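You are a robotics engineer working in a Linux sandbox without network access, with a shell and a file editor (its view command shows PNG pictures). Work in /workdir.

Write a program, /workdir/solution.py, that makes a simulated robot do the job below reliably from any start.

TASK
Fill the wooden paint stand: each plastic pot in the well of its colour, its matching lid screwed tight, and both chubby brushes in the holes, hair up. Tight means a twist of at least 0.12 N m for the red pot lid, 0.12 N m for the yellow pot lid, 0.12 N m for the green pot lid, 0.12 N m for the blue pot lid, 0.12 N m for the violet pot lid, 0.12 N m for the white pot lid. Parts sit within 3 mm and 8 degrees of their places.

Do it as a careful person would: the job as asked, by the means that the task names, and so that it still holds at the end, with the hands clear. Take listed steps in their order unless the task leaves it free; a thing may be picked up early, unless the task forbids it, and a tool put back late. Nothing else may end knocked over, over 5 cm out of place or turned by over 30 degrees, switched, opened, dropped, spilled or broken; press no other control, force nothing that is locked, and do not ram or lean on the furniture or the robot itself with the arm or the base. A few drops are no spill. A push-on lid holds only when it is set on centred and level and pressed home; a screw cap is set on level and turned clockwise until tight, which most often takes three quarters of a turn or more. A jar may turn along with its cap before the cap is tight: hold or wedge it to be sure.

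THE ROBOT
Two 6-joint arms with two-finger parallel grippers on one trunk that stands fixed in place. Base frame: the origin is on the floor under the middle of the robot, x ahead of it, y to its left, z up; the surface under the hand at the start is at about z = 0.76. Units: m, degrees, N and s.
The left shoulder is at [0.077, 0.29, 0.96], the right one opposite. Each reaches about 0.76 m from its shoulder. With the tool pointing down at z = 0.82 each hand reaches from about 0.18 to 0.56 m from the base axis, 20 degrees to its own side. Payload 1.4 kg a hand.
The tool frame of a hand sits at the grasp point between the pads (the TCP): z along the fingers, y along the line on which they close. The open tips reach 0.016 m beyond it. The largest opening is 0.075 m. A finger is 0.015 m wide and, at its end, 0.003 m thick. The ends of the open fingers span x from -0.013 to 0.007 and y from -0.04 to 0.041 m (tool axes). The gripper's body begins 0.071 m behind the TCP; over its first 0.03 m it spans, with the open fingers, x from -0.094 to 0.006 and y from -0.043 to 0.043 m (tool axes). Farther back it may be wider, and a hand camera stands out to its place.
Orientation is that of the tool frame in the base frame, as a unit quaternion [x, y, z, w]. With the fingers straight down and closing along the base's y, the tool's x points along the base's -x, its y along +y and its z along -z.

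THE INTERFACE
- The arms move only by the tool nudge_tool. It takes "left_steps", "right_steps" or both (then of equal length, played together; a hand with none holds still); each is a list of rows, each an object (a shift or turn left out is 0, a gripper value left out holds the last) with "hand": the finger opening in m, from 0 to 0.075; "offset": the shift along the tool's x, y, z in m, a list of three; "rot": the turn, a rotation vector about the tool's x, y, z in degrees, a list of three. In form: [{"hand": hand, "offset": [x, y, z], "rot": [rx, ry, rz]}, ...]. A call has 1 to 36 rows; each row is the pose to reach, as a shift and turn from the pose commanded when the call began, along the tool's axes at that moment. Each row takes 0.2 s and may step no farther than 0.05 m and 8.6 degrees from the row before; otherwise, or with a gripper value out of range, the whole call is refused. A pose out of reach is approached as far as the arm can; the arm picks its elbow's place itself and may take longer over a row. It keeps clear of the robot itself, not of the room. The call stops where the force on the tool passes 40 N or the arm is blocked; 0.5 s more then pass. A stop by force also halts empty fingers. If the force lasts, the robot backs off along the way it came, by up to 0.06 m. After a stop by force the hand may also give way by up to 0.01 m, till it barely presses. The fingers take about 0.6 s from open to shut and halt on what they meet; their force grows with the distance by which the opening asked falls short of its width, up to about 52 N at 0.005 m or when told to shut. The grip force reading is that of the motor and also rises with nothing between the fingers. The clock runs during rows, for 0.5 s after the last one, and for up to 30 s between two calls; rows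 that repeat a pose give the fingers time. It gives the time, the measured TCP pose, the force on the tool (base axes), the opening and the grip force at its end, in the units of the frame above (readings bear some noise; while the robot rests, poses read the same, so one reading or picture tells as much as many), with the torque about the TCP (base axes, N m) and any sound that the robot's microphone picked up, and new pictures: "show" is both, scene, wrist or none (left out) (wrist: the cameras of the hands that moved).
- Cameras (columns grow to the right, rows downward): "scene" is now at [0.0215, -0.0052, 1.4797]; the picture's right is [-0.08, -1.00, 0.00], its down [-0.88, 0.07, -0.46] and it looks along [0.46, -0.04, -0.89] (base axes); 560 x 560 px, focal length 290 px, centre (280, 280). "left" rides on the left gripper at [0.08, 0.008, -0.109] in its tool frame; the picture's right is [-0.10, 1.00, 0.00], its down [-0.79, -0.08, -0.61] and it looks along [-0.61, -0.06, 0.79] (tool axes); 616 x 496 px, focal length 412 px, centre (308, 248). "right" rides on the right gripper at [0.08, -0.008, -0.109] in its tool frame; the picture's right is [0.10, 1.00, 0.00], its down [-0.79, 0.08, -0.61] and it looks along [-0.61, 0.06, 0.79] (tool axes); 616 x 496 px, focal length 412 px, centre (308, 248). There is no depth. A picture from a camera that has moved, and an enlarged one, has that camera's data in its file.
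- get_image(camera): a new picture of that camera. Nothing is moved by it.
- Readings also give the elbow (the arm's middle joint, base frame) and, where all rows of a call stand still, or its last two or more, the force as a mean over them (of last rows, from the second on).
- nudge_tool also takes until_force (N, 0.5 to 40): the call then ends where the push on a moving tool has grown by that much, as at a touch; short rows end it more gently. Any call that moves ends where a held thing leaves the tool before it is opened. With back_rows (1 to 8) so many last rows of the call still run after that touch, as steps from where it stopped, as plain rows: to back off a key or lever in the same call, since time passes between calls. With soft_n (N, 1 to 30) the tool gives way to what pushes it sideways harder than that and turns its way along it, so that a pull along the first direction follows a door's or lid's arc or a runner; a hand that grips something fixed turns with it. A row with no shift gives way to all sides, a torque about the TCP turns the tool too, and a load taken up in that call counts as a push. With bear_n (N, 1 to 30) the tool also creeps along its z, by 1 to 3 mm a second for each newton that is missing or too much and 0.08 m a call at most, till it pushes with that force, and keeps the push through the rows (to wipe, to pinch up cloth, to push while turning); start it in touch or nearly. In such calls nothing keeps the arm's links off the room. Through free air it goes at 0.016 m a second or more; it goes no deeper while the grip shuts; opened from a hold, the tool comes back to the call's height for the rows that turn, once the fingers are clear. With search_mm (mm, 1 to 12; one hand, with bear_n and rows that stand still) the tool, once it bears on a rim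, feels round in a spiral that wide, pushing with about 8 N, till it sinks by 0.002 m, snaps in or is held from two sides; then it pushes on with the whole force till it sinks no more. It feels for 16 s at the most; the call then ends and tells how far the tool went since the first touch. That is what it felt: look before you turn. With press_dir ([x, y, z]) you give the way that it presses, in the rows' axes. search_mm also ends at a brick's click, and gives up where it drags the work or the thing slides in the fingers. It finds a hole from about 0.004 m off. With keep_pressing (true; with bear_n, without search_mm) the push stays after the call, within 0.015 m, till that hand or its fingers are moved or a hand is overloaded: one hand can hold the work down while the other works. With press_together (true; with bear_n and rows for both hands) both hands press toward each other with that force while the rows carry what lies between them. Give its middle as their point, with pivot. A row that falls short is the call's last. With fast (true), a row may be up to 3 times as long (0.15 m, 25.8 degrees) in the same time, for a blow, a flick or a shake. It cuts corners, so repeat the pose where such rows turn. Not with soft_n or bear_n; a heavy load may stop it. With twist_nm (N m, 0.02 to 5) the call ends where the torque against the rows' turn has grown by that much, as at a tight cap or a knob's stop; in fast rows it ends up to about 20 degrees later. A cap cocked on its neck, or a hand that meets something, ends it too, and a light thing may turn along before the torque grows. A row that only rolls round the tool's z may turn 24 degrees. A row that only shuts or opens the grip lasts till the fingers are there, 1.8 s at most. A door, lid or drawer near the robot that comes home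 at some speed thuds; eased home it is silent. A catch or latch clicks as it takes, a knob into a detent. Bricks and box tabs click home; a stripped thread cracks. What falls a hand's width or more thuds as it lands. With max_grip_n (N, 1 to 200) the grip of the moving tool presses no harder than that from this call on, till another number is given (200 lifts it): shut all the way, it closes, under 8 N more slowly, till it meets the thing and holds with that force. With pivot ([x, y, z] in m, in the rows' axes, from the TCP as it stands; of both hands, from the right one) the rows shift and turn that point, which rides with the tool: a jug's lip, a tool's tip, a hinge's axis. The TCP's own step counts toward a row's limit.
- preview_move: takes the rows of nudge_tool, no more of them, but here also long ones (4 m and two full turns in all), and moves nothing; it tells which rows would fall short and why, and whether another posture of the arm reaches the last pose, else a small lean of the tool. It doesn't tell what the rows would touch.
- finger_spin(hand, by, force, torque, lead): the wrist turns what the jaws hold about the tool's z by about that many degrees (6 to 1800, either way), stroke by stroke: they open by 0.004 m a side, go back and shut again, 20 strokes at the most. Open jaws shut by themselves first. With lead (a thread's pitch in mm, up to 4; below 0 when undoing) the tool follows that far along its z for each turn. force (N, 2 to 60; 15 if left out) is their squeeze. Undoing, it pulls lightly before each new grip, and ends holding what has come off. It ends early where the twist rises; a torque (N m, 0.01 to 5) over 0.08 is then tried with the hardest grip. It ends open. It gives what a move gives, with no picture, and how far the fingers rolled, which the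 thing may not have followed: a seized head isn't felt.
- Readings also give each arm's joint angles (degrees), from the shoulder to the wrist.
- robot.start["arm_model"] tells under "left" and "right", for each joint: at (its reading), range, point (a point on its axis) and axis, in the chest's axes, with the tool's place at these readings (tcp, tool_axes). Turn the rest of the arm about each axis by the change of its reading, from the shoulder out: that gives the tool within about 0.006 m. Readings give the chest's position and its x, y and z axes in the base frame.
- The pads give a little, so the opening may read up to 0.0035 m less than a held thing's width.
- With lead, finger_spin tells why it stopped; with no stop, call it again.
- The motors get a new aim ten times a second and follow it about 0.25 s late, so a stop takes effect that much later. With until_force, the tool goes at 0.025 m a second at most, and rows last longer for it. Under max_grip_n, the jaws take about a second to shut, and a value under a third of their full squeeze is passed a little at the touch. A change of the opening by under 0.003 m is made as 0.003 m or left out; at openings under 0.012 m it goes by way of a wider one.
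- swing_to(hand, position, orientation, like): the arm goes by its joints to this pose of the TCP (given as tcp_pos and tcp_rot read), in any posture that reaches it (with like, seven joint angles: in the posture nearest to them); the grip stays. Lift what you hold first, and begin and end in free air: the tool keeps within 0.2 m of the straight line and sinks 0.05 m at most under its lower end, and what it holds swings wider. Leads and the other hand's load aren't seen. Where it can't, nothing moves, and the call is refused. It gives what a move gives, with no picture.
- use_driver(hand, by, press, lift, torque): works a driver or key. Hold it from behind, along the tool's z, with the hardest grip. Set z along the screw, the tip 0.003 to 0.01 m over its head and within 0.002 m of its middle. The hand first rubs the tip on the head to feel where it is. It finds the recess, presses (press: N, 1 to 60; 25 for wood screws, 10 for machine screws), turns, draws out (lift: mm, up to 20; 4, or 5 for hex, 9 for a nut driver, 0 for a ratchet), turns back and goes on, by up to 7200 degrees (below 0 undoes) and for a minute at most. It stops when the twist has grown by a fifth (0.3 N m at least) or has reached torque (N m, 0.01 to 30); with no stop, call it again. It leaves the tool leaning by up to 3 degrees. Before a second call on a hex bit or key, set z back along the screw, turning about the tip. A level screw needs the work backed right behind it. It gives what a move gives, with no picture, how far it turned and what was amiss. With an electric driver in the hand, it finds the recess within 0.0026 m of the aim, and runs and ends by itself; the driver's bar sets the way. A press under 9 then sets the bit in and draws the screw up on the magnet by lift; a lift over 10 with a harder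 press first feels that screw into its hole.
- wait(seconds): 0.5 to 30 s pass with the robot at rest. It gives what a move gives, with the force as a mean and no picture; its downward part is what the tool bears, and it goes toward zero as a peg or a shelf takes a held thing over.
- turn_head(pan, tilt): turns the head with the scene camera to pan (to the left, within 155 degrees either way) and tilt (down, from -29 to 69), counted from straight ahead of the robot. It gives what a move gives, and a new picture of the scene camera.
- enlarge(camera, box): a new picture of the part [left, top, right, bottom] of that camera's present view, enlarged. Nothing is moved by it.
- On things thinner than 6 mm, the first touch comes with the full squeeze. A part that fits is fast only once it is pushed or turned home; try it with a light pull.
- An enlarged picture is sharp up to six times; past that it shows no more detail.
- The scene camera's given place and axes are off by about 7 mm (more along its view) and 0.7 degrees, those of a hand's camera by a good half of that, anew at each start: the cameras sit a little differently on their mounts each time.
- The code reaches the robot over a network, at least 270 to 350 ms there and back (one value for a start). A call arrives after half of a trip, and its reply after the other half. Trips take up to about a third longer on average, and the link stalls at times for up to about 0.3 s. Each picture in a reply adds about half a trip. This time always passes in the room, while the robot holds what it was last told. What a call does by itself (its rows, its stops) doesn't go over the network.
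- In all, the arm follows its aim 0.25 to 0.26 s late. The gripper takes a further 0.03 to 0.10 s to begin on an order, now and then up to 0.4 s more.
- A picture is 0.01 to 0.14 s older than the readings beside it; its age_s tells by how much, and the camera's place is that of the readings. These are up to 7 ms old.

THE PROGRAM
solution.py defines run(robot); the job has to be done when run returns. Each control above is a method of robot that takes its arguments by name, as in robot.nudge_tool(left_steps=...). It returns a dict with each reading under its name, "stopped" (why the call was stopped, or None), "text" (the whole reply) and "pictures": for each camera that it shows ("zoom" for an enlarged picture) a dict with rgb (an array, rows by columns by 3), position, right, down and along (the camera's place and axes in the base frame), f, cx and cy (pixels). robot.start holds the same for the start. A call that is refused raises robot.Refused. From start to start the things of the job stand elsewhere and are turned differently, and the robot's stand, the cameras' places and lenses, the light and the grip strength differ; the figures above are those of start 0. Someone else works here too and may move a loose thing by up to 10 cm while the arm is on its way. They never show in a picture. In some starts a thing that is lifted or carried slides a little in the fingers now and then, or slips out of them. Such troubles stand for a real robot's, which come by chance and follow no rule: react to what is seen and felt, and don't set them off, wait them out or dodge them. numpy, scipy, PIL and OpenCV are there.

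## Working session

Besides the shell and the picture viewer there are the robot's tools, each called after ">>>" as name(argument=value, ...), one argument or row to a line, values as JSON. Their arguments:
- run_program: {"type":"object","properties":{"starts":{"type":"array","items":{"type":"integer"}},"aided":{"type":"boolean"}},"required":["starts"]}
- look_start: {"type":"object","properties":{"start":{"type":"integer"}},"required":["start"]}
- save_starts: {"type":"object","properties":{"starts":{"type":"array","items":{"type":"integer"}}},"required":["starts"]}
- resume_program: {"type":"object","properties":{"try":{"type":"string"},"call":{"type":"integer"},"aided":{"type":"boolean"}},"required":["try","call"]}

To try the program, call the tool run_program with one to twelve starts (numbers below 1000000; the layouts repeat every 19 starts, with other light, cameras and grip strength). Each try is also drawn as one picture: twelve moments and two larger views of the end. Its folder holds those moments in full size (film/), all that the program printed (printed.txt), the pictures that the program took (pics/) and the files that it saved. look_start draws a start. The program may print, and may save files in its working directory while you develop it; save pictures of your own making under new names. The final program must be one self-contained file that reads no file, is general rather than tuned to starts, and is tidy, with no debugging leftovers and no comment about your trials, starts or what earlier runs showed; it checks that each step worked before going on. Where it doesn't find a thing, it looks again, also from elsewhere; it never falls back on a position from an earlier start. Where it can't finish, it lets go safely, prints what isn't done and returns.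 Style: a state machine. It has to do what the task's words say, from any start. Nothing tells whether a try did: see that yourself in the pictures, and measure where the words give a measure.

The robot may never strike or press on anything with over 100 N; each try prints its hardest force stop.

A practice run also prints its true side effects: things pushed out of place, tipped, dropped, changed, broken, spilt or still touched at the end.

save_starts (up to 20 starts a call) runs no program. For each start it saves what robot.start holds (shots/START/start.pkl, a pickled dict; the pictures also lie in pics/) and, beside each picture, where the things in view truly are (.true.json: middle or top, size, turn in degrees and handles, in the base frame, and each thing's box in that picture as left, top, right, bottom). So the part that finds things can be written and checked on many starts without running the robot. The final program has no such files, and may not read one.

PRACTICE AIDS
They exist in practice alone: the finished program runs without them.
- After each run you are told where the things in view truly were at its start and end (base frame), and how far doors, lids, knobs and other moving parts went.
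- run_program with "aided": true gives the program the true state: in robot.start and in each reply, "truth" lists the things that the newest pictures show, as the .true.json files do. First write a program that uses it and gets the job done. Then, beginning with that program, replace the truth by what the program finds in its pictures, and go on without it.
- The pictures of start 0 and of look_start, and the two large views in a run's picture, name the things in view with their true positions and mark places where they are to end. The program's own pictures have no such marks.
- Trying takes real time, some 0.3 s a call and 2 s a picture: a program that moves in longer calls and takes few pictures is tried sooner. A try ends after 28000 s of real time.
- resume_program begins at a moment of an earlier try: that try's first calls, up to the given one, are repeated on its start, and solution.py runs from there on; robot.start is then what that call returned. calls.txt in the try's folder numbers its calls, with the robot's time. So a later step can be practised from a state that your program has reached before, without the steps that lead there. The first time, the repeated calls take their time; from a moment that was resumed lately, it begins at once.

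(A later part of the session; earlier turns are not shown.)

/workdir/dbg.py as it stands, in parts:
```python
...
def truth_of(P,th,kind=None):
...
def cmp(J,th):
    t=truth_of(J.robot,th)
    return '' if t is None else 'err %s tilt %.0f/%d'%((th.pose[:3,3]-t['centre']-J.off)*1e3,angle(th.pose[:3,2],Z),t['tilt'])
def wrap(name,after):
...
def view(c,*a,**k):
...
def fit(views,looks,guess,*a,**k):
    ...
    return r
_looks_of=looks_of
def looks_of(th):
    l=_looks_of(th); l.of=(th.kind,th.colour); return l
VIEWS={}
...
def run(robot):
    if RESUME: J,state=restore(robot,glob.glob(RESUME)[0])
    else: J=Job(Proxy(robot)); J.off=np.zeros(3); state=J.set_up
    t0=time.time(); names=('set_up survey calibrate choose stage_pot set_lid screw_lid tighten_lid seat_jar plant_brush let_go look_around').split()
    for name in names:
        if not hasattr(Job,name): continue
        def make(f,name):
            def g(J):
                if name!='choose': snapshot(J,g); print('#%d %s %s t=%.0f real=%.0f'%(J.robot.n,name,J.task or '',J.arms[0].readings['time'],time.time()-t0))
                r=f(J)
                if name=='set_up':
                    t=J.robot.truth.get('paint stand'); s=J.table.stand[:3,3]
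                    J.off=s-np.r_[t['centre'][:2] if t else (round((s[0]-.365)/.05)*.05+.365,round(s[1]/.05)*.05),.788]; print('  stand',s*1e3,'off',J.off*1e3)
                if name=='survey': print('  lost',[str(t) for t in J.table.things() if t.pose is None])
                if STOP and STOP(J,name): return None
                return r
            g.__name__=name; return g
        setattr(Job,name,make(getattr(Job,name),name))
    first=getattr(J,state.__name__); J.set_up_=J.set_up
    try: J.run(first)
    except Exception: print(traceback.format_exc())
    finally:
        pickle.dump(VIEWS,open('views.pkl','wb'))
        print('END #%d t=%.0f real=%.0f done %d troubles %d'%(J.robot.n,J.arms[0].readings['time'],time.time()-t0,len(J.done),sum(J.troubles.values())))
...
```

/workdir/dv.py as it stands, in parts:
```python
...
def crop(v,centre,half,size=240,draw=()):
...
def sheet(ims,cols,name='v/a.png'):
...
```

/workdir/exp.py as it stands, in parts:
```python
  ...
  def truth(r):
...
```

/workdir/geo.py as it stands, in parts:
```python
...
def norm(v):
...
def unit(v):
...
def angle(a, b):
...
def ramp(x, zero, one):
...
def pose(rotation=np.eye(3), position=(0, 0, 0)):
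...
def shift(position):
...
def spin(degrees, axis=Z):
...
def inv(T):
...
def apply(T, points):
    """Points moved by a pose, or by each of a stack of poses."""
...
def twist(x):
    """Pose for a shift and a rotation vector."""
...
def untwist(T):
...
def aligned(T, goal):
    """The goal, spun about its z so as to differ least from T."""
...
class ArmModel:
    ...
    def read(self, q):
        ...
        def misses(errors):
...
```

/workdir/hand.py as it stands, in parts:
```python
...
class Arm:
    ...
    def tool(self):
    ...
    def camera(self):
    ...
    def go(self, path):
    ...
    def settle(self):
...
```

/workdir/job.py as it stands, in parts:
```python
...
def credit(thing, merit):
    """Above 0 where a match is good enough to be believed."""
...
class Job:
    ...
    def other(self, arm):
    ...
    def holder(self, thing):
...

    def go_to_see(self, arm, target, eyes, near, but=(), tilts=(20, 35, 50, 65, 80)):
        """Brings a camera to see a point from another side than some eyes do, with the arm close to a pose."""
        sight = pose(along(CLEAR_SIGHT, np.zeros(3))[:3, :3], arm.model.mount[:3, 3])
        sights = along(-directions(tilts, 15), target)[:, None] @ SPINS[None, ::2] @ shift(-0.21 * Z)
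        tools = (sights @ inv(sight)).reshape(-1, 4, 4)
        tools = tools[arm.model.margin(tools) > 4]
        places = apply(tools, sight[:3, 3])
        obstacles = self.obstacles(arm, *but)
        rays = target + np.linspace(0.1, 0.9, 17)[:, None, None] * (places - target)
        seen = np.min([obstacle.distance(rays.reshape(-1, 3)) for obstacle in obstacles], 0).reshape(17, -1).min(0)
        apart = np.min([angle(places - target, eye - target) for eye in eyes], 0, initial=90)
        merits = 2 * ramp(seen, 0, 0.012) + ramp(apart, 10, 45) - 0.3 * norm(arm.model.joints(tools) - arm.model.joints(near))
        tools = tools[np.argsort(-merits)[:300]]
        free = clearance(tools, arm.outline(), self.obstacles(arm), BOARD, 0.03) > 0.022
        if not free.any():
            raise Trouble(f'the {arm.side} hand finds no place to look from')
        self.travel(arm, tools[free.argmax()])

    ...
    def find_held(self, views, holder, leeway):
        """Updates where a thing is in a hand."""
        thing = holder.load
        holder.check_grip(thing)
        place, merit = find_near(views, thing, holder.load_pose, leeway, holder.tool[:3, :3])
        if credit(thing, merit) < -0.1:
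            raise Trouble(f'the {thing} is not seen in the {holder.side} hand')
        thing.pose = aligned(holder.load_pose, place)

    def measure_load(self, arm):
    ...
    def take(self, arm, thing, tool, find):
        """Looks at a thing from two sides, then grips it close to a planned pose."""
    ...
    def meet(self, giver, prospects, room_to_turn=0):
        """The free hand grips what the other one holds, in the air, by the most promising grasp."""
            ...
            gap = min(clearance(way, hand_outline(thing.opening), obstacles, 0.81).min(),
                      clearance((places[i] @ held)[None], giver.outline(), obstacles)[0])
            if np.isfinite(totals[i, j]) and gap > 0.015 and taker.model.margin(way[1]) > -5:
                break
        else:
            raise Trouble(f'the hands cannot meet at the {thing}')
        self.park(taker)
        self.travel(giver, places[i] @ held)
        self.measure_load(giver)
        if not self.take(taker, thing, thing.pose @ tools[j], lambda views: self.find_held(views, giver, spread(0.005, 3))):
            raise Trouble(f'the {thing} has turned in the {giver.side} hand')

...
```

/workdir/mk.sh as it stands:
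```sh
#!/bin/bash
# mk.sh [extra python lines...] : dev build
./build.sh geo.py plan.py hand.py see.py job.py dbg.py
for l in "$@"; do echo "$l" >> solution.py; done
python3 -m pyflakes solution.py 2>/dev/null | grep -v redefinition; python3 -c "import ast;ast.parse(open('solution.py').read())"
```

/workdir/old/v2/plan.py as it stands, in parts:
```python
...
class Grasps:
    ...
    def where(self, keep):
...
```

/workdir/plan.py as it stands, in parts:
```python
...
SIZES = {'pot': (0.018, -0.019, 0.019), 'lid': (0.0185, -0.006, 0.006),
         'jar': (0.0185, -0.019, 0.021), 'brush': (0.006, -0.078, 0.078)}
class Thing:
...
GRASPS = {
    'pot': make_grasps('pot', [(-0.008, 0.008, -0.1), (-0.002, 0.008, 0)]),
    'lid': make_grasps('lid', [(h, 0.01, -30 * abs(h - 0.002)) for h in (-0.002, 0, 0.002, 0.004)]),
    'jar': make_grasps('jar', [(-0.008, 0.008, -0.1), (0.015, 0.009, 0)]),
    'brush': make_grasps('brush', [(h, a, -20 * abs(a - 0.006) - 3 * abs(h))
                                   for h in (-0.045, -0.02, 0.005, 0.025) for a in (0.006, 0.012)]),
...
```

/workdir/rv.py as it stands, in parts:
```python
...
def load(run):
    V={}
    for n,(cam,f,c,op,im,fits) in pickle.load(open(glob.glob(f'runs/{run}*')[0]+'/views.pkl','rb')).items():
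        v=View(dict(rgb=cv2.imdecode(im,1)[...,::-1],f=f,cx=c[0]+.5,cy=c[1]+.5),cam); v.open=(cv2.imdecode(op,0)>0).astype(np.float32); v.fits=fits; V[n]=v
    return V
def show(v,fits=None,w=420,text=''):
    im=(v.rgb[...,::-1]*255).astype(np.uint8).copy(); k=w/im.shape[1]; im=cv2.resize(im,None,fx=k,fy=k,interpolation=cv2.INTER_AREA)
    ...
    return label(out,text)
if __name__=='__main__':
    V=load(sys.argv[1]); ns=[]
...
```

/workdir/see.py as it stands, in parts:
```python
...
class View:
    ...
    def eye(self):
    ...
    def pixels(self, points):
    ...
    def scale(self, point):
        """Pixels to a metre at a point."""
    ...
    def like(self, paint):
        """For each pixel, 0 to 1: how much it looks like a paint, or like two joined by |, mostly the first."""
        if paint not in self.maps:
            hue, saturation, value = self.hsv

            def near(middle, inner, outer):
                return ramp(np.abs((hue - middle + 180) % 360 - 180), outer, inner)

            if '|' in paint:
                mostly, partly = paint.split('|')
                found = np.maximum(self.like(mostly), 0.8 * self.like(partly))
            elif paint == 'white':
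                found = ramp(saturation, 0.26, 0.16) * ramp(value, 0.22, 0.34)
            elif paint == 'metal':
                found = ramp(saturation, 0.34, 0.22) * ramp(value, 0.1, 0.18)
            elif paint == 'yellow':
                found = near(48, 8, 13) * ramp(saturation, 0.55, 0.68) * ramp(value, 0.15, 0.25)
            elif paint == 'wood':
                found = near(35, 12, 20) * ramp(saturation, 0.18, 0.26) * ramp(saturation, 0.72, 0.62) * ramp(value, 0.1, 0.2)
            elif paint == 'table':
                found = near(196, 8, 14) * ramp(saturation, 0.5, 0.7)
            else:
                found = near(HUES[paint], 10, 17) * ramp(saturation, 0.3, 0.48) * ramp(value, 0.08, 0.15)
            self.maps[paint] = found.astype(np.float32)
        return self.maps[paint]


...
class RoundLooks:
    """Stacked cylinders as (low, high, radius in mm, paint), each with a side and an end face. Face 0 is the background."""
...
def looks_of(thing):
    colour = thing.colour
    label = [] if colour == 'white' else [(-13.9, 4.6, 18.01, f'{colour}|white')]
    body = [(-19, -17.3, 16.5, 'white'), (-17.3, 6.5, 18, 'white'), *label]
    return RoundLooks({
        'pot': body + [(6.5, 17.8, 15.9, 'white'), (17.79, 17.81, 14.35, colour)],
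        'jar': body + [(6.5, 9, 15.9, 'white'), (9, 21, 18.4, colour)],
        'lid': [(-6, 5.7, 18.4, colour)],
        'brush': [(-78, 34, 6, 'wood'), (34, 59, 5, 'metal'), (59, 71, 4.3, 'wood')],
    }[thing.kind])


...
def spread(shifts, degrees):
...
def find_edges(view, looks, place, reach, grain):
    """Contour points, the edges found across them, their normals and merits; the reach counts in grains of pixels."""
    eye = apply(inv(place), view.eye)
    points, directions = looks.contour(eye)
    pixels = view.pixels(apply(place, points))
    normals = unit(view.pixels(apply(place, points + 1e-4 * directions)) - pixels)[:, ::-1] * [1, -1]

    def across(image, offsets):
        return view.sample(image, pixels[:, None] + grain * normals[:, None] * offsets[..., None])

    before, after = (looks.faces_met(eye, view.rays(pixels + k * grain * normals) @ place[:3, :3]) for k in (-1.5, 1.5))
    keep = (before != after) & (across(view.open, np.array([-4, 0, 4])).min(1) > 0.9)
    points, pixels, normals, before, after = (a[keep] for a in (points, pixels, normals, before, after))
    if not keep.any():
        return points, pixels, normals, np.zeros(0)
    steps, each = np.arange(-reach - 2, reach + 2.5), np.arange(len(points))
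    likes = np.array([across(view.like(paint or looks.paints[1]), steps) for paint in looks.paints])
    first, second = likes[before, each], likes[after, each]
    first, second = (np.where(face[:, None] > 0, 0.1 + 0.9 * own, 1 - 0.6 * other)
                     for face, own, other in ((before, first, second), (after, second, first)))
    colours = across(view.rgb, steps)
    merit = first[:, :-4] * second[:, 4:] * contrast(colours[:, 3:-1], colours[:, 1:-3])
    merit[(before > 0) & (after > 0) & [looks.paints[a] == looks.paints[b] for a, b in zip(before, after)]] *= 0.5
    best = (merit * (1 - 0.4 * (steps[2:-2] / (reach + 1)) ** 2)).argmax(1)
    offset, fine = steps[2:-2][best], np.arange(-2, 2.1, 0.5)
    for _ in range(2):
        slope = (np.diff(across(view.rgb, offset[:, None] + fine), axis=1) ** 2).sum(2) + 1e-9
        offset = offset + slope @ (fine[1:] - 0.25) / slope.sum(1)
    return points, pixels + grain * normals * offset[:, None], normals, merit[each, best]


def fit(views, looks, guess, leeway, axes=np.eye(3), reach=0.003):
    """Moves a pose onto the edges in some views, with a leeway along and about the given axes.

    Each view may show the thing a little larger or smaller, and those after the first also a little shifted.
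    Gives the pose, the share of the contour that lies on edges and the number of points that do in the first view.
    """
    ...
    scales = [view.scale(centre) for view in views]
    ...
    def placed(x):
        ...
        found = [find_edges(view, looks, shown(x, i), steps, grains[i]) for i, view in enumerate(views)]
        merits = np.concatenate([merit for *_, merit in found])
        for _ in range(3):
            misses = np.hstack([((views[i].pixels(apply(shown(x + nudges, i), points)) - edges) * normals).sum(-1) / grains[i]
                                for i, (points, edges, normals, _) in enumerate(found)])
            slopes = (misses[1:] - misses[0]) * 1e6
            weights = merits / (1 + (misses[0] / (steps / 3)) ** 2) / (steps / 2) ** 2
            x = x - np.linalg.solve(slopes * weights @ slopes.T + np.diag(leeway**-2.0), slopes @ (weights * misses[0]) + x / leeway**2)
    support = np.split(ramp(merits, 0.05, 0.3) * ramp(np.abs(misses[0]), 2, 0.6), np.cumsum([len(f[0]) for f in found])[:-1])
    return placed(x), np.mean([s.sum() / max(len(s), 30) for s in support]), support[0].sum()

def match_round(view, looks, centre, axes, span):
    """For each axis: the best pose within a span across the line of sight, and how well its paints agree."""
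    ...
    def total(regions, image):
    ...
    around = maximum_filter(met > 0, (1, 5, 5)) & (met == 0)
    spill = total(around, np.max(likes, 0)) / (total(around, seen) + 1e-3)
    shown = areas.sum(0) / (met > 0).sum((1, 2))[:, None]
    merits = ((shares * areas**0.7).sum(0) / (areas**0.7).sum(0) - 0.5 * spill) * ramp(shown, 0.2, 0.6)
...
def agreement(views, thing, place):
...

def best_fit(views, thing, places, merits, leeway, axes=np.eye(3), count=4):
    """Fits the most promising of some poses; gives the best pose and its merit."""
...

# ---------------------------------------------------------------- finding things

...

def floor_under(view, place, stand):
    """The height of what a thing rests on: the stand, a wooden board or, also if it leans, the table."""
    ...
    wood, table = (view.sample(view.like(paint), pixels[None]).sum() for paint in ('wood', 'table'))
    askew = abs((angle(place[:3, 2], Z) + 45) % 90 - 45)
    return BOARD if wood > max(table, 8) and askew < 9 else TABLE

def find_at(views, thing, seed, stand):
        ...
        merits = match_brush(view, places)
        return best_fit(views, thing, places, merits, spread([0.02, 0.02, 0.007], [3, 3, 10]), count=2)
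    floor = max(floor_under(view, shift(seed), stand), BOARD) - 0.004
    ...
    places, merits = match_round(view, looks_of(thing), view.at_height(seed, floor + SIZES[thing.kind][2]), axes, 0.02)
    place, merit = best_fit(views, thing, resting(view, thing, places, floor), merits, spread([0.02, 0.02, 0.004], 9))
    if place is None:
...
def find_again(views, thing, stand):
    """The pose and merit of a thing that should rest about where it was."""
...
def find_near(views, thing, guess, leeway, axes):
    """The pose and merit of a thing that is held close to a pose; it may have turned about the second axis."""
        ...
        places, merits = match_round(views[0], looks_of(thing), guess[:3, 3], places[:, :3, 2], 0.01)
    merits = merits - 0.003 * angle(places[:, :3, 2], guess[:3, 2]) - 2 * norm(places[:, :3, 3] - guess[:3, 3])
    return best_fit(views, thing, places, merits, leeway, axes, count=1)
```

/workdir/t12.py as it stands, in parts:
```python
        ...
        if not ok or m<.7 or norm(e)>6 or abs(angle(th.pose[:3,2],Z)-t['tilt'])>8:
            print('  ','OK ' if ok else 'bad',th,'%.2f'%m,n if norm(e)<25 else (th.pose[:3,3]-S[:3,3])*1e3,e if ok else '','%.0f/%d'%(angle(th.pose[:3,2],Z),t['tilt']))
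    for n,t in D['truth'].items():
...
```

View /workdir/v/a.png

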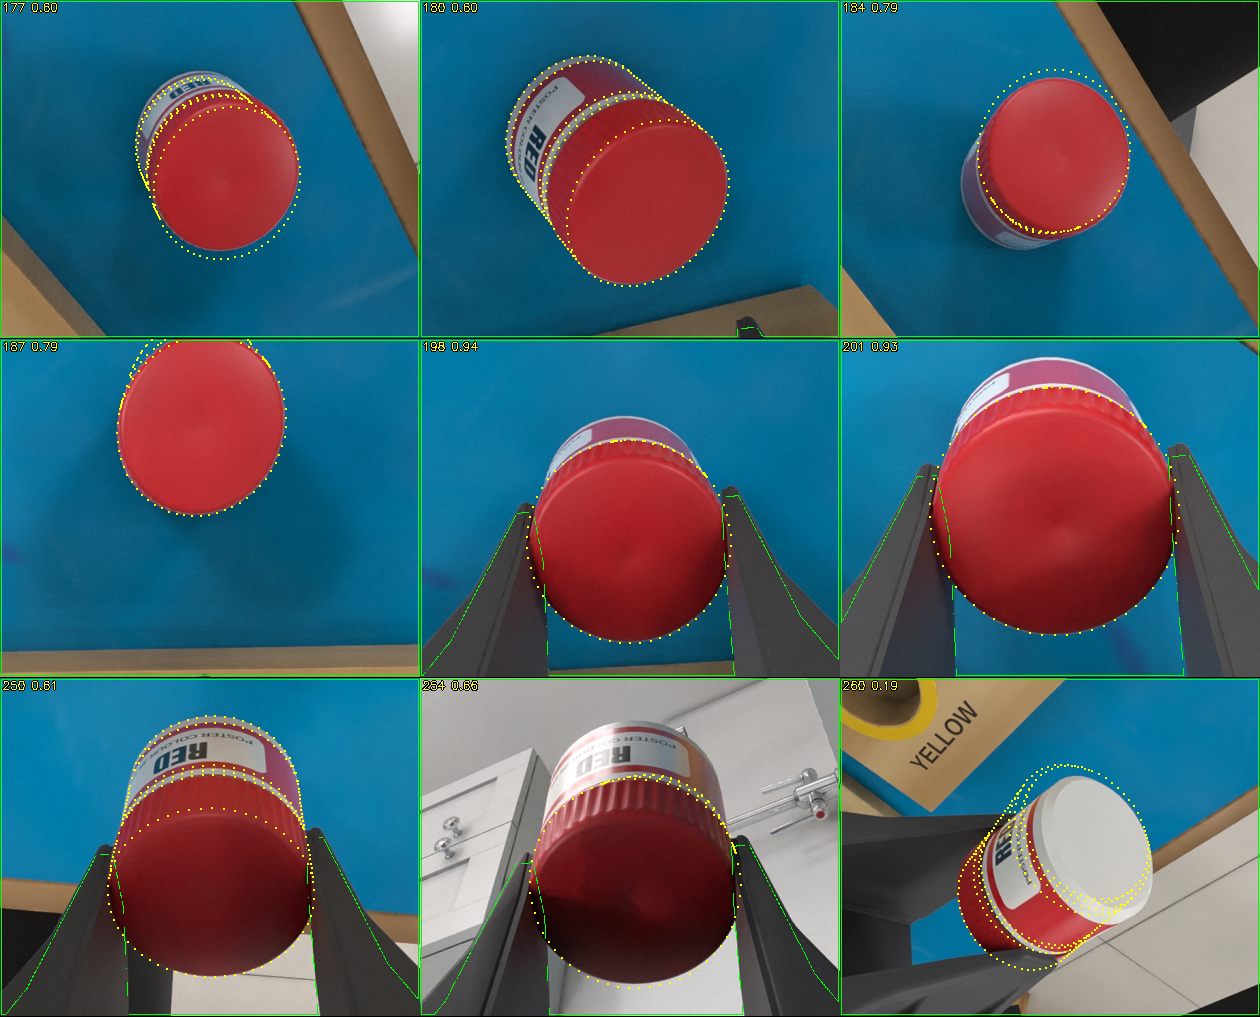

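```bash
cd /workdir; cat > t16.py <<'E'
# residuals (mm, outward +) by rim, for logged fits
from rv import *
import see
def resid(v,looks,P):
    g=max(1,.00022*v.scale(P[:3,3])); pts,edges,normals,m=find_edges(v,looks,P,4,g)
    miss=((edges-v.pixels(apply(P,pts)))*normals).sum(1)
    rad=unit(pts*[1,1,0])
    dr=((v.pixels(apply(P,pts+1e-3*rad))-v.pixels(apply(P,pts)))*normals).sum(1); dz=((v.pixels(apply(P,pts+1e-3*Z))-v.pixels(apply(P,pts)))*normals).sum(1)
    J=np.array([((v.pixels(apply(P@twist(1e-4*e),pts))-v.pixels(apply(P,pts)))*normals).sum(1)*10 for e in np.eye(6)[:5]]).T
    return pts,miss,dr,dz,J,m,g
def refine(parts,data,free,it=6):
    parts=np.array([list(p[:3]) for p in parts],float),[p[3] for p in parts]
    dims,paints=parts; Ps=[P for v,P,c in data]
    for _ in range(it):
        rows=[];rhs=[];n=len(data)
        for k,(v,_,c) in enumerate(data):
            looks=RoundLooks([(*d,p.replace('C',c)) for d,p in zip(dims,paints)])
            pts,miss,dr,dz,J,m,g=resid(v,looks,Ps[k]); w=np.sqrt(m/(1+(miss/g)**2))/g
            A=np.zeros((len(pts),5*n+len(free))); A[:,5*k:5*k+5]=J
            r=norm(pts[:,:2])*1e3; z=pts[:,2]*1e3
            for f,group in enumerate(free):
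                for i,j in group:
                    on=(np.abs(r-dims[i,2])<.003)&(z>dims[i,0]-.06)&(z<dims[i,1]+.06)
                    A[:,5*n+f]+= on*dr if j==2 else on*(np.abs(z-dims[i,j])<.06)*dz
            rows.append(A*w[:,None]); rhs.append(miss*w)
        A=np.vstack(rows); b=np.concatenate(rhs); H=A.T@A+np.diag(np.r_[np.tile([.01,.01,.01,1e-5,1e-5],n),[1.]*len(free)])
        x=np.linalg.solve(H,A.T@b)
        for k in range(n): Ps[k]=Ps[k]@twist(np.r_[x[5*k:5*k+5]*1e-3,0])
        for f,group in enumerate(free):
            for i,j in group: dims[i,j]+=x[5*n+f]
    print(dims.tolist() and np.round(dims,2).tolist(),'sd',np.sqrt(np.diag(np.linalg.inv(H))[5*n:]))
    print(' along ray mm',np.array([(P[:3,3]-P0[:3,3])@unit(P0[:3,3]-v.eye)*1e3 for P,(v,P0,c) in zip(Ps,data)]))
if __name__=='__main__':
    V=load('019'); W=load('020')
    D=lambda V,ns:[(V[n],V[n].fits[-1][1],V[n].fits[-1][0][1]) for n in ns]
    refine([(-19,-17.3,16.5,'white'),(-17.3,6.5,18,'white'),(-13.9,4.6,18.01,'C|white'),(6.5,17.8,15.9,'white'),(17.79,17.81,14.35,'C')],D(V,(55,58,68,71,102,177,180,190,193,223)),
       [[(2,0)],[(2,1)],[(1,1),(3,0)],[(3,2)],[(3,1),(4,0),(4,1)],[(4,2)]])
    refine([(-19,-17.3,16.5,'white'),(-17.3,6.5,18,'white'),(-13.9,4.6,18.01,'C|white'),(6.5,9,15.9,'white'),(9,20.3,18.4,'C')],D(V,(157,278))+D(W,(180,250)),
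       [[(2,1)],[(1,1),(3,0)],[(3,1),(4,0)],[(4,1)],[(4,2)]])
    refine([(-6,5.2,18.4,'C')],D(V,(86,205,208,97,100,218,221)),[[(0,1)]])
E
python3 t16.py; python3 - <<'E'
from rv import *
V=load('019'); W=load('020')
for v in (V[86],V[208],V[157],W[260],V[58],V[119]): v.fits=[]
sheet([crop(v,P,.028,400) for v,P in [(V[86],(.3217,-.2191,.7713)),(V[208],(.4104,-.2377,.7716)),(V[205],(.4104,-.2377,.7716))]]+[cv2.resize((v.rgb[:,60:556,::-1]*255).astype(np.uint8),(400,400)) for v in (V[55],V[119],V[155])],3)
E
```

```text
[[-19.0, -17.3, 16.5], [-17.3, 6.84, 18.0], [-14.41, 4.54, 18.01], [6.84, 17.23, 16.02], [17.22, 17.24, 14.38]] sd [0.06 0.08 0.09 0.02 0.04 0.02]
 along ray mm [-0.62  0.46 -0.52 -0.75  0.08  0.08  1.55 -0.3  -0.88  0.  ]
[[-19.0, -17.3, 16.5], [-17.3, 8.09, 18.0], [-13.9, 6.19, 18.01], [8.09, 10.43, 15.9], [10.43, 21.42, 18.64]] sd [0.21 0.24 0.22 0.19 0.05]
 along ray mm [1.23 0.78 3.3  1.61]
[[-6.0, 6.23, 18.4]] sd [0.18]
 along ray mm [1.76 4.23 3.82 1.68 1.38 1.87 1.48]
```

View /workdir/v/a.png

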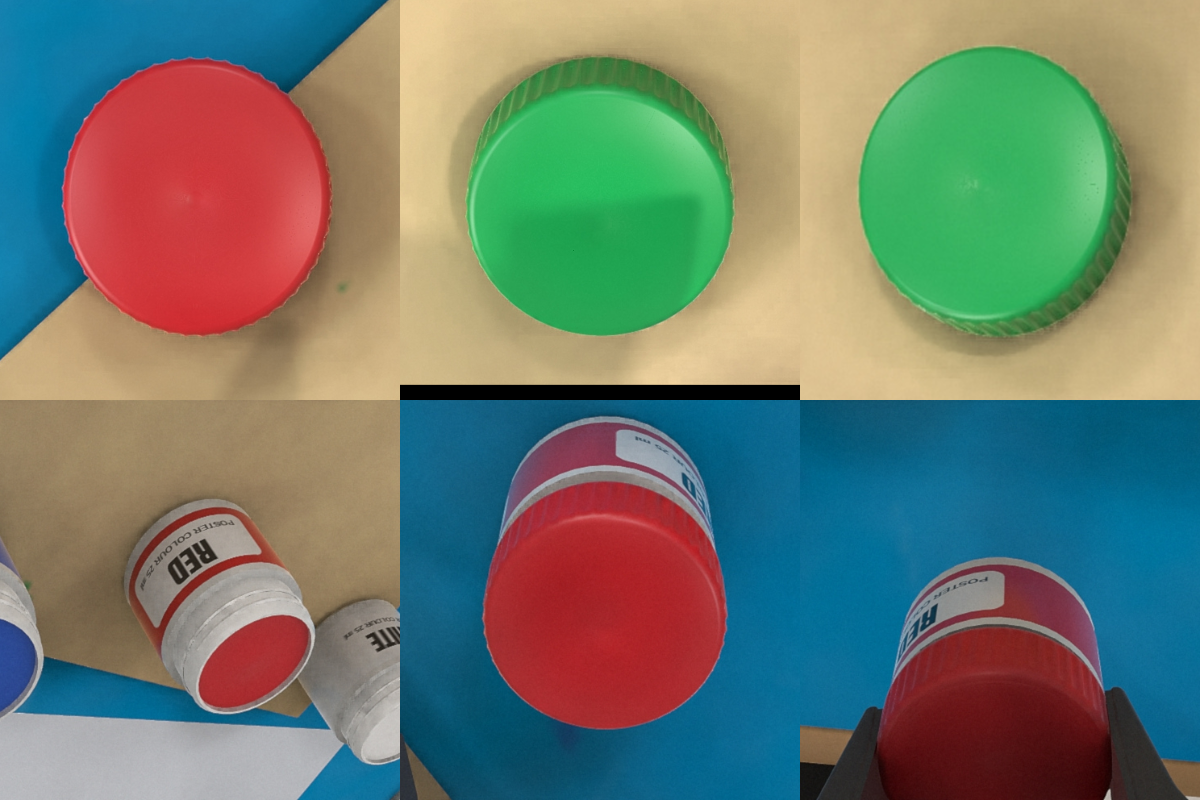

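```bash
cd /workdir; python3 - <<'E'
s=open('see.py').read()
a=s.index("    label = [] if colour"); b=s.index("        'brush': [(-78")
s=s[:a]+'''    label = [] if colour == 'white' else [(-14.3, 4.6, 17.91, f'{colour}|white')]
    body = [(-19, -17.3, 16.4, 'white'), (-17.3, 6.8, 17.9, 'white'), *label]
    return RoundLooks({
        'pot': body + [(6.8, 17.3, 15.9, 'white'), (17.29, 17.31, 14.3, colour)],
        'jar': body + [(6.8, 9.2, 15.9, 'white'), (9.2, 20.7, 18.15, colour)],
        'lid': [(-6, 5.6, 18.1, colour)],
'''+s[b:]
s=s.replace("ramp(value, 0.08, 0.15)\n            self.maps","ramp(value, 0.04, 0.09)\n            self.maps")
# edges: weight of same-paint edges
s=s.replace('''    """Contour points, the edges found across them, their normals and merits; the reach counts in grains of pixels."""''',
'''    """Contour points, the edges found across them, their normals, merits and weights; the reach counts in grains."""''')
s=s.replace("        return points, pixels, normals, np.zeros(0)\n","        return points, pixels, normals, np.zeros(0), np.zeros(0)\n")
s=s.replace('''    merit[(before > 0) & (after > 0) & [looks.paints[a] == looks.paints[b] for a, b in zip(before, after)]] *= 0.5
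''','''    weight = np.array([0.3 if looks.paints[a] == looks.paints[b] else 1 for a, b in zip(before, after)])
''')
s=s.replace("normals, merit[each, best]\n","normals, merit[each, best], weight\n")
s=s.replace("merits = np.concatenate([merit for *_, merit in found])","merits, shares = (np.concatenate([edges[k] for edges in found]) for k in (3, 4))")
s=s.replace("for i, (points, edges, normals, _) in enumerate(found)","for i, (points, edges, normals, *_) in enumerate(found)")
s=s.replace("weights = merits / (1 +","weights = shares * merits / (1 +")
a=s.index("    support = np.split("); b=s.index("def match_round")
s=s[:a]+'''    support = shares * ramp(merits, 0.05, 0.3) * ramp(np.abs(misses[0]), 2.2, 0.8)
    owner = np.concatenate([np.full(len(edges[0]), i) for i, edges in enumerate(found)])
    return placed(x), np.mean([support[owner == i].sum() / max(shares[owner == i].sum(), 24) for i in range(len(views))]), support.sum()


'''+s[b:]
s=s.replace("the number of points that do in the first view","the number of points that do")
a=s.index("def best_fit("); b=s.index("# ---------------------------------------------------------------- finding things")
s=s[:a]+'''def best_fit(views, thing, places, merits, odds, leeway, axes=np.eye(3), count=4):
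    """Fits the most promising of some poses; gives the best pose and its merit.

    A pose ranks higher the more of the pictures it explains and the better its odds are.
    """
    radius, low, high = SIZES[thing.kind]

    def rank(places, merits, views):
        slants = np.radians([angle(places[..., :3, 2], view.eye - places[..., :3, 3]) for view in views])
        return (merits + odds(places)) * (np.pi * radius * np.abs(np.cos(slants)) + 2 * (high - low) * np.sin(slants)).mean(0) ** 0.7

    found, ranks = [], np.where(merits > 0.25, rank(places, merits, views[:1]), 0)
    while len(found) < count and ranks.max() > 0:
        guess = places[ranks.argmax()]
        ranks[angle(places[:, :3, 2], guess[:3, 2]) < 16] = 0
        place, support, _ = fit(views, looks_of(thing), guess, leeway, axes)
        found.append((place, (support + agreement(views, thing, place)) / 2))
    return max(found, key=lambda entry: rank(*entry, views), default=(None, 0))


'''+s[b:]
s=s.replace('''def floor_under(view, place, stand):''','''def askew(places):
    """Degrees from standing or lying."""
    return np.abs((angle(places[..., :3, 2], Z) + 45) % 90 - 45)


def resting_odds(places):
    return -0.08 * ramp(askew(places), 5, 12) - 0.1 * (places[..., 2, 2] < -0.5)


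def floor_under(view, place, stand):''')
s=s.replace("    askew = abs((angle(place[:3, 2], Z) + 45) % 90 - 45)\n","").replace("and askew < 9","and askew(place) < 9")
s=s.replace("places, merits, spread([0.02, 0.02, 0.007], [3, 3, 10]), count=2)","places, merits, resting_odds, spread([0.02, 0.02, 0.007], [3, 3, 10]), count=2)")
s=s.replace("floor), merits, spread([0.02, 0.02, 0.004], 9))","floor), merits, resting_odds, spread([0.02, 0.02, 0.004], 9))")
a=s.index("    merits = merits - 0.003 * angle(")
s=s[:a]+'''
    def odds(places):
        return -0.005 * angle(places[..., :3, 2], guess[:3, 2]) - 4 * norm(places[..., :3, 3] - guess[:3, 3])

    return best_fit(views, thing, places, merits, odds, leeway, axes, count=2)
'''
open('see.py','w').write(s)
j=open('job.py').read()
j=j.replace("tilts=(20, 35, 50, 65, 80)):","tilts=(30, 45, 60, 75)):")
open('job.py','w').write(j)
d=open('dbg.py').read()
d=d.replace("_looks_of=looks_of\n",'''CASES=[]
def log_case(name):
    f=globals()[name]
    def g(views,thing,*a):
        r=f(views,thing,*a); t=thing.pose is not None and truth_of(JOB[0].robot,thing)
        CASES.append((name,[v.n for v in views],[v.camera for v in views],(thing.kind,thing.colour,thing.pose),a,r,t and (np.array(t['centre'])+JOB[0].off,t['tilt']))); JOB[1]=r[1]; return r
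    globals()[name]=g
JOB=[None,0]; log_case('find_again'); log_case('find_near')
_looks_of=looks_of
''').replace("    t0=time.time(); names","    JOB[0]=J; t0=time.time(); names").replace("pickle.dump(VIEWS,open('views.pkl','wb'))","pickle.dump(VIEWS,open('views.pkl','wb')); pickle.dump(CASES,open('cases.pkl','wb'))")
d=d.replace("    return '' if t is None else 'err","    return 'm%.2f '%JOB[1]+('' if t is None else 'err").replace("angle(th.pose[:3,2],Z),t['tilt'])","angle(th.pose[:3,2],Z),t['tilt']))")
open('dbg.py','w').write(d)
E
cat > t17.py <<'E'
from rv import *
W=load('020'); S=shift([.419,.0045,.788]); th=Thing('jar','red',shift([.284,.0545,.779]))
for ns in ((177,),(180,177),(184,),(187,184)):
    P,m=find_again([W[n] for n in ns],th,S); print(ns,P[:3,3]*1e3,angle(P[:3,2],Z),m)
for n in (250,254):
    cam=W[n].camera; g=cam@inv(W[250].camera)@W[250].fits[-1][1]; P,m=find_near([W[n]],th,g,spread(.002,[1,5,1]),aligned(cam,g)[:3,:3]@spin(90.)[:3,:3]); print(n,(P-g)[:3,3]*1e3,angle(P[:3,2],g[:3,2]),m)
E
python3 t17.py; ./mk.sh "STOP=lambda J,n:len(J.done)>1 or sum(J.troubles.values())>1"
```

```text
(177,) [282.26  54.39 778.89] 0.07138073779883894 0.7895067567294914
(180, 177) [282.75  55.51 779.84] 0.08197141483005393 0.75764738512687
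(184,) [279.49  56.   783.95] 21.648120346513128 0.9020759127482623
(187, 184) [283.53  52.55 779.25] 0.08202826421211556 0.8396099088453964
250 [0.5  0.06 1.1 ] 0.9458086402348531 0.7408623043387919
254 [-0.42 -0.03 -0.01] 1.6639469487381133 0.5835005793508078
```

>>> run_program(
  starts=[2],
  aided=true,
)

```text
start 2: the program ran to its end; ended at 730 s after 334 calls; force stops 0; side effects: none; picture: runs/021_start2/film.png
truly, at the start (base frame, m): red paint pot middle [0.461, 0.356, 0.787], turned 59.0 degrees; yellow paint pot middle [0.359, 0.438, 0.787], turned 10.0 degrees; green paint pot middle [0.318, 0.256, 0.787], turned -175.0 degrees; blue paint pot middle [0.476, 0.289, 0.787], turned 36.0 degrees; violet paint pot middle [0.345, 0.381, 0.787], turned -25.0 degrees; white paint pot middle [0.473, 0.43, 0.787], turned -160.0 degrees; chubby paintbrush middle [0.397, 0.192, 0.784], turned -94.0 degrees; chubby paintbrush middle [0.407, -0.176, 0.784], turned -93.0 degrees; red pot lid middle [0.318, -0.223, 0.774], turned 175.0 degrees; yellow pot lid middle [0.475, -0.428, 0.772], turned 179.0 degrees; green pot lid middle [0.405, -0.241, 0.774], turned -7.0 degrees; blue pot lid middle [0.432, -0.318, 0.774], turned 113.0 degrees; violet pot lid middle [0.464, -0.257, 0.774], turned 92.0 degrees; white pot lid middle [0.34, -0.403, 0.774], turned 37.0 degrees; paint stand middle [0.415, 0.0, 0.774], turned -90.0 degrees; paint pot board middle [0.405, 0.305, 0.771], turned -94.0 degrees
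truly, at the end (base frame, m): red paint pot middle [0.28, -0.001, 0.779], turned 29.0 degrees; yellow paint pot middle [0.359, 0.438, 0.787], turned 10.0 degrees; green paint pot middle [0.28, -0.091, 0.779], turned 159.0 degrees; blue paint pot middle [0.476, 0.289, 0.787], turned 36.0 degrees; violet paint pot middle [0.345, 0.381, 0.787], turned -25.0 degrees; white paint pot middle [0.473, 0.43, 0.787], turned -160.0 degrees; chubby paintbrush middle [0.397, 0.192, 0.784], turned -94.0 degrees; chubby paintbrush middle [0.407, -0.177, 0.784], turned -93.0 degrees; red pot lid middle [0.28, -0.001, 0.794], turned 56.0 degrees; green pot lid middle [0.28, -0.091, 0.794], turned -151.0 degrees; blue pot lid middle [0.432, -0.318, 0.774], turned 113.0 degrees; violet pot lid middle [0.464, -0.258, 0.774], turned 92.0 degrees; paint stand middle [0.415, 0.0, 0.774], turned -90.0 degrees; lid board middle [0.401, -0.287, 0.771], turned -93.0 degrees; wide flat paintbrush middle [0.563, -0.119, 0.794], turned 64.0 degrees; mixing cup middle [0.582, -0.086, 0.775], turned -91.0 degrees
red lid True [ 1.1  0.4 -1.5] tilt 0.4 grip [ 1.  -0.2 11.7] lean -2/-0.4 w 35.8
#114 screw_lid red t=252 real=114
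  #156 held right red jar 1 moved [-0.3 -0.2  0.6] 1.0 deg m0.75 err [-0.5  0.4 -2. ] tilt 2/2
#156 tighten_lid red t=350 real=166
  #160 held right red jar 1 moved [-0.1 -0.1  0.2] 0.3 deg m0.60 err [ 0.7  2.2 -0.9] tilt 90/90
  #165 held right red jar 1 moved [-4.6  0.9 -3.9] 1.3 deg m0.72 err [-3.4 -1.7  1.5] tilt 90/90
  #168 held right red jar 2 moved [-1.3  1.4 -3.9] 1.0 deg m0.56 err [-1.3 -1.9 -1.3] tilt 91/90
  #175 take left red jar grip [-1.  -0.  15.8] lean 180/0.0 w 34.6
   twist 4 0.06
   twist 8 0.06
   twist 12 0.09
   twist 13.5 0.19
   twist 15.0 0.17
   twist 16.5 0.06
   twist 20.5 0.2
   twist 22.0 0.17
   twist 23.5 0.24
   twist 25.0 0.34
#191 seat_jar red t=418 real=206
  #195 held right red jar 1 moved [-0.1  0.1  0.2] 0.3 deg m0.79 err [-0.2 -0.2 -1.9] tilt 0/1
  #201 down right [284.    3.6 779. ]
trouble: the red jar is not where it was
#208 let_go red t=461 real=224
#210 survey red t=464 real=225
  lost []
#215 stage_pot green t=474 real=233
  #220 rest green pot 1 [320.3 262.9 788.5] m0.72 err [-1.7  2.5  1.5] tilt 0/0
  #223 rest green pot 2 [320.2 263.  788. ] m0.62 err [-1.7  2.5  1. ] tilt 0/0
  #230 take left green pot grip [0.8 0.  5.4] lean -0/-0.0 w 34.6
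  #233 held left green pot 1 moved [-0.8 -0.   1.2] 1.0 deg m0.85 err [-1.6  1.3 -0.2] tilt 2/0
  #236 held left green pot 1 moved [-0.2 -0.   0.3] 0.1 deg m0.79 err [-1.2 -1.1 -1.2] tilt 0/2
  #242 down left [284.5 -86.4 779. ]
#242 set_lid green t=528 real=254
  #249 rest green lid 1 [ 411.6 -238.5  773.6] m0.72 err [ 2.7 -1.9 -0.4] tilt 0/0
  #252 rest green lid 2 [ 410.1 -239.1  773. ] m0.78 err [ 1.1 -2.5 -1. ] tilt 0/0
  #259 take right green lid grip [-1.3  0.  11.7] lean 0/-0.0 w 35.8
  #262 held right green lid 1 moved [-0.6 -0.1  0.2] 1.7 deg m0.94 err [ 1.5 -1.5 -1.4] tilt 2/0
  #265 held right green lid 1 moved [ 0.1 -0.1 -0.1] 0.1 deg m0.89 err [-0.3 -0.5 -1.7] tilt 0/1
  #267 rest green pot 1 [286.7 -84.9 779.7] m0.67 err [-0.2 -0.3  0.7] tilt 0/0
  #275 INSERT right green lid True [-0.6 -0.5 -1.7] tilt 0.2 grip [-1.8 -0.2 11.8] lean -1/-0.0 w 35.8
#277 screw_lid green t=590 real=282
  #320 held right green jar 1 moved [-0.6 -0.  -0.6] 1.2 deg m0.68 err [ 0.2 -0.1 -3.1] tilt 2/2
#320 tighten_lid green t=696 real=332
trouble: the green jar is not seen in the right hand
#324 let_go green t=708 real=339
END #334 t=730 real=348 done 0 troubles 2
```

```bash
cd /workdir; python3 rv.py 021 160-168 202-208 320-324; python3 - <<'E'
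import pickle,glob
for c in pickle.load(open(glob.glob('/workdir/runs/021*')[0]+'/cases.pkl','rb')):
    if c[5][1]<.65: print(c[0],c[1],c[3][:2],round(c[5][1],2))
E
```

```text
find_again [55] ('pot', 'red') 0.62
find_again [154] ('pot', 'red') 0.27
find_near [160] ('jar', 'red') 0.6
find_near [168, 165] ('jar', 'red') 0.56
find_again [208] ('jar', 'red') 0.23
find_again [223, 220] ('pot', 'green') 0.62
find_again [318] ('pot', 'green') 0.27
find_near [324] ('jar', 'green') 0.44
```

View /workdir/v/a.png

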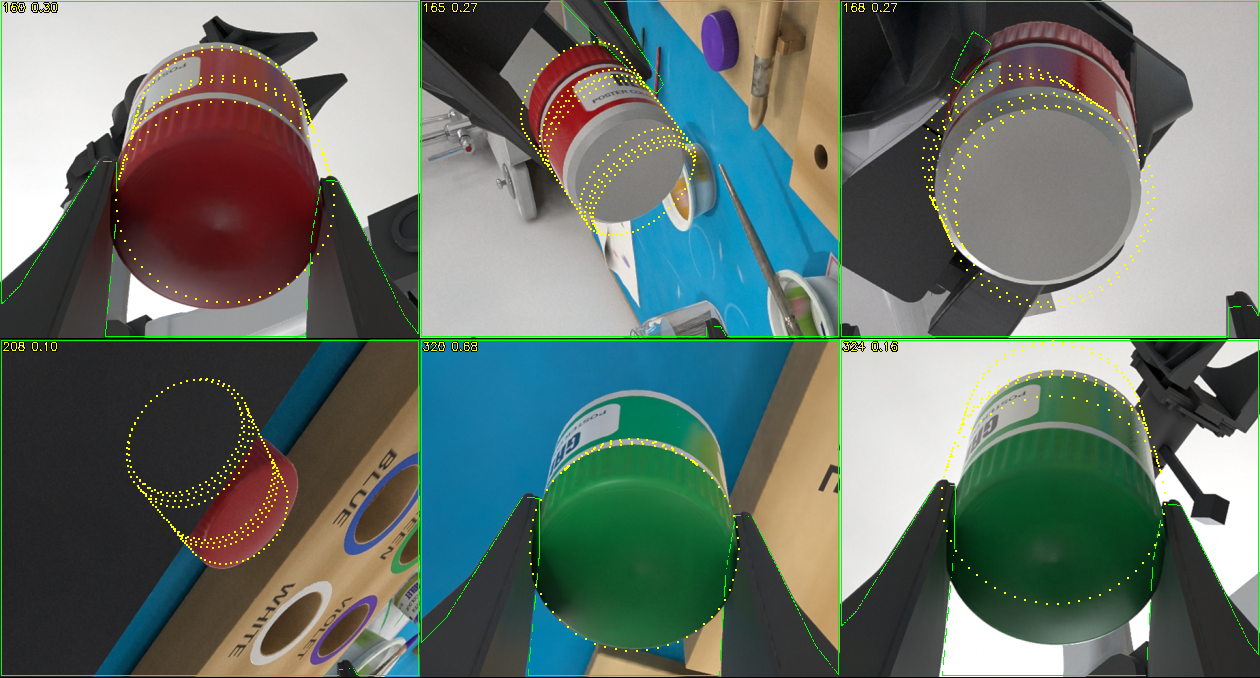

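```bash
cd /workdir; python3 - <<'E'
s=open('see.py').read()
s=s.replace("        ranks[angle(places[:, :3, 2], guess[:3, 2]) < 16] = 0\n","        ranks[(angle(places[:, :3, 2], guess[:3, 2]) < 16) & (norm(places[:, :3, 3] - guess[:3, 3]) < apart)] = 0\n")
s=s.replace("odds, leeway, axes=np.eye(3), count=4):","odds, leeway, axes=np.eye(3), count=4, apart=1):")
s=s.replace("    return best_fit(views, thing, places, merits, odds, leeway, axes, count=2)","    return best_fit(views, thing, np.r_[[guess], places], np.r_[2, merits], odds, leeway, axes, count=3, apart=0.003)")
s=s.replace("    spill = total(around, np.max(likes, 0)) / (total(around, seen) + 1e-3)\n","    spill = total(around, np.max([like * (0.4 if paint == 'white' and len(paints) > 1 else 1)\n                                  for paint, like in zip(paints, likes) if '|' not in paint], 0)) / (total(around, seen) + 1e-3)\n")
open('see.py','w').write(s)
j=open('job.py').read()
j=j.replace("        self.measure_load(giver)\n","")
j=j.replace("        if not self.take(taker, thing, thing.pose @ tools[j]","        thing.pose = giver.load_pose\n        if not self.take(taker, thing, thing.pose @ tools[j]")
j=j.replace("if credit(thing, merit) < -0.1:","if merit < 0.35:")
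open('job.py','w').write(j)
r=open('rv.py').read()
r=r.replace("    return V\n","""    for c in pickle.load(open(glob.glob(f'runs/{run}*')[0]+'/cases.pkl','rb')):
        for n in c[1]:
            if c[5][0] is not None: V[n].fits.append((c[3][:2],c[5][0],c[5][1]))
    return V
""")
open('rv.py','w').write(r)
from rv import *
V=load('021'); v=V[208]; print(v.eye, v.camera[:3,2])
E
cat > x1.py <<'E'
def tighten_lid(self):
        jar = self.table.paints[self.task][0]
        arm, grasps = self.holder(jar), GRASPS['jar'][0]
        helper = self.other(arm); P=self.robot
        self.meet(arm, np.where((grasps[:, 2, 2] > 0.999) & (grasps[:, 2, 3] < 0), 0, -np.inf), 150)
        helper.settle()
        axis, start = arm.load_pose, arm.aim
        print('rel x', angle(arm.tool[:3,0],helper.tool[:3,0]))
        q0=[a.joints for a in (arm,helper)]; T0=[a.tool for a in (arm,helper)]
        for turned in np.arange(0,46,2.):
            arm.go([axis @ spin(-turned) @ inv(axis) @ start])
            P.enlarge(camera=helper.side,box=[200,150,400,310]); a,b=P.truth[jar.colour+' paint pot'],P.truth[jar.colour+' pot lid']
            rolls=[np.degrees(untwist(inv(t)@x.tool)[5]) for t,x in zip(T0,(arm,helper))]
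            print('%2d Mturn %.2f Mhold %.2f roll %.1f %.1f'%(turned,arm.torque,helper.torque,*rolls),'dq6 %.1f %.1f'%tuple(np.degrees((x.joints-q)[5]) for q,x in zip(q0,(arm,helper))),np.array(helper.readings[helper.side+'_force'])@helper.read[:3,:3],'yaw',a['yaw'],b['yaw'],'w %.1f %.1f'%(arm.opening*1e3,helper.opening*1e3))
Job.tighten_lid=tighten_lid
E
./mk.sh "RESUME='/workdir/runs/021*/state_0156*.pkl'" "$(cat x1.py)"
```

```text
[0.11 0.03 0.89] [ 0.87 -0.41 -0.28]
```

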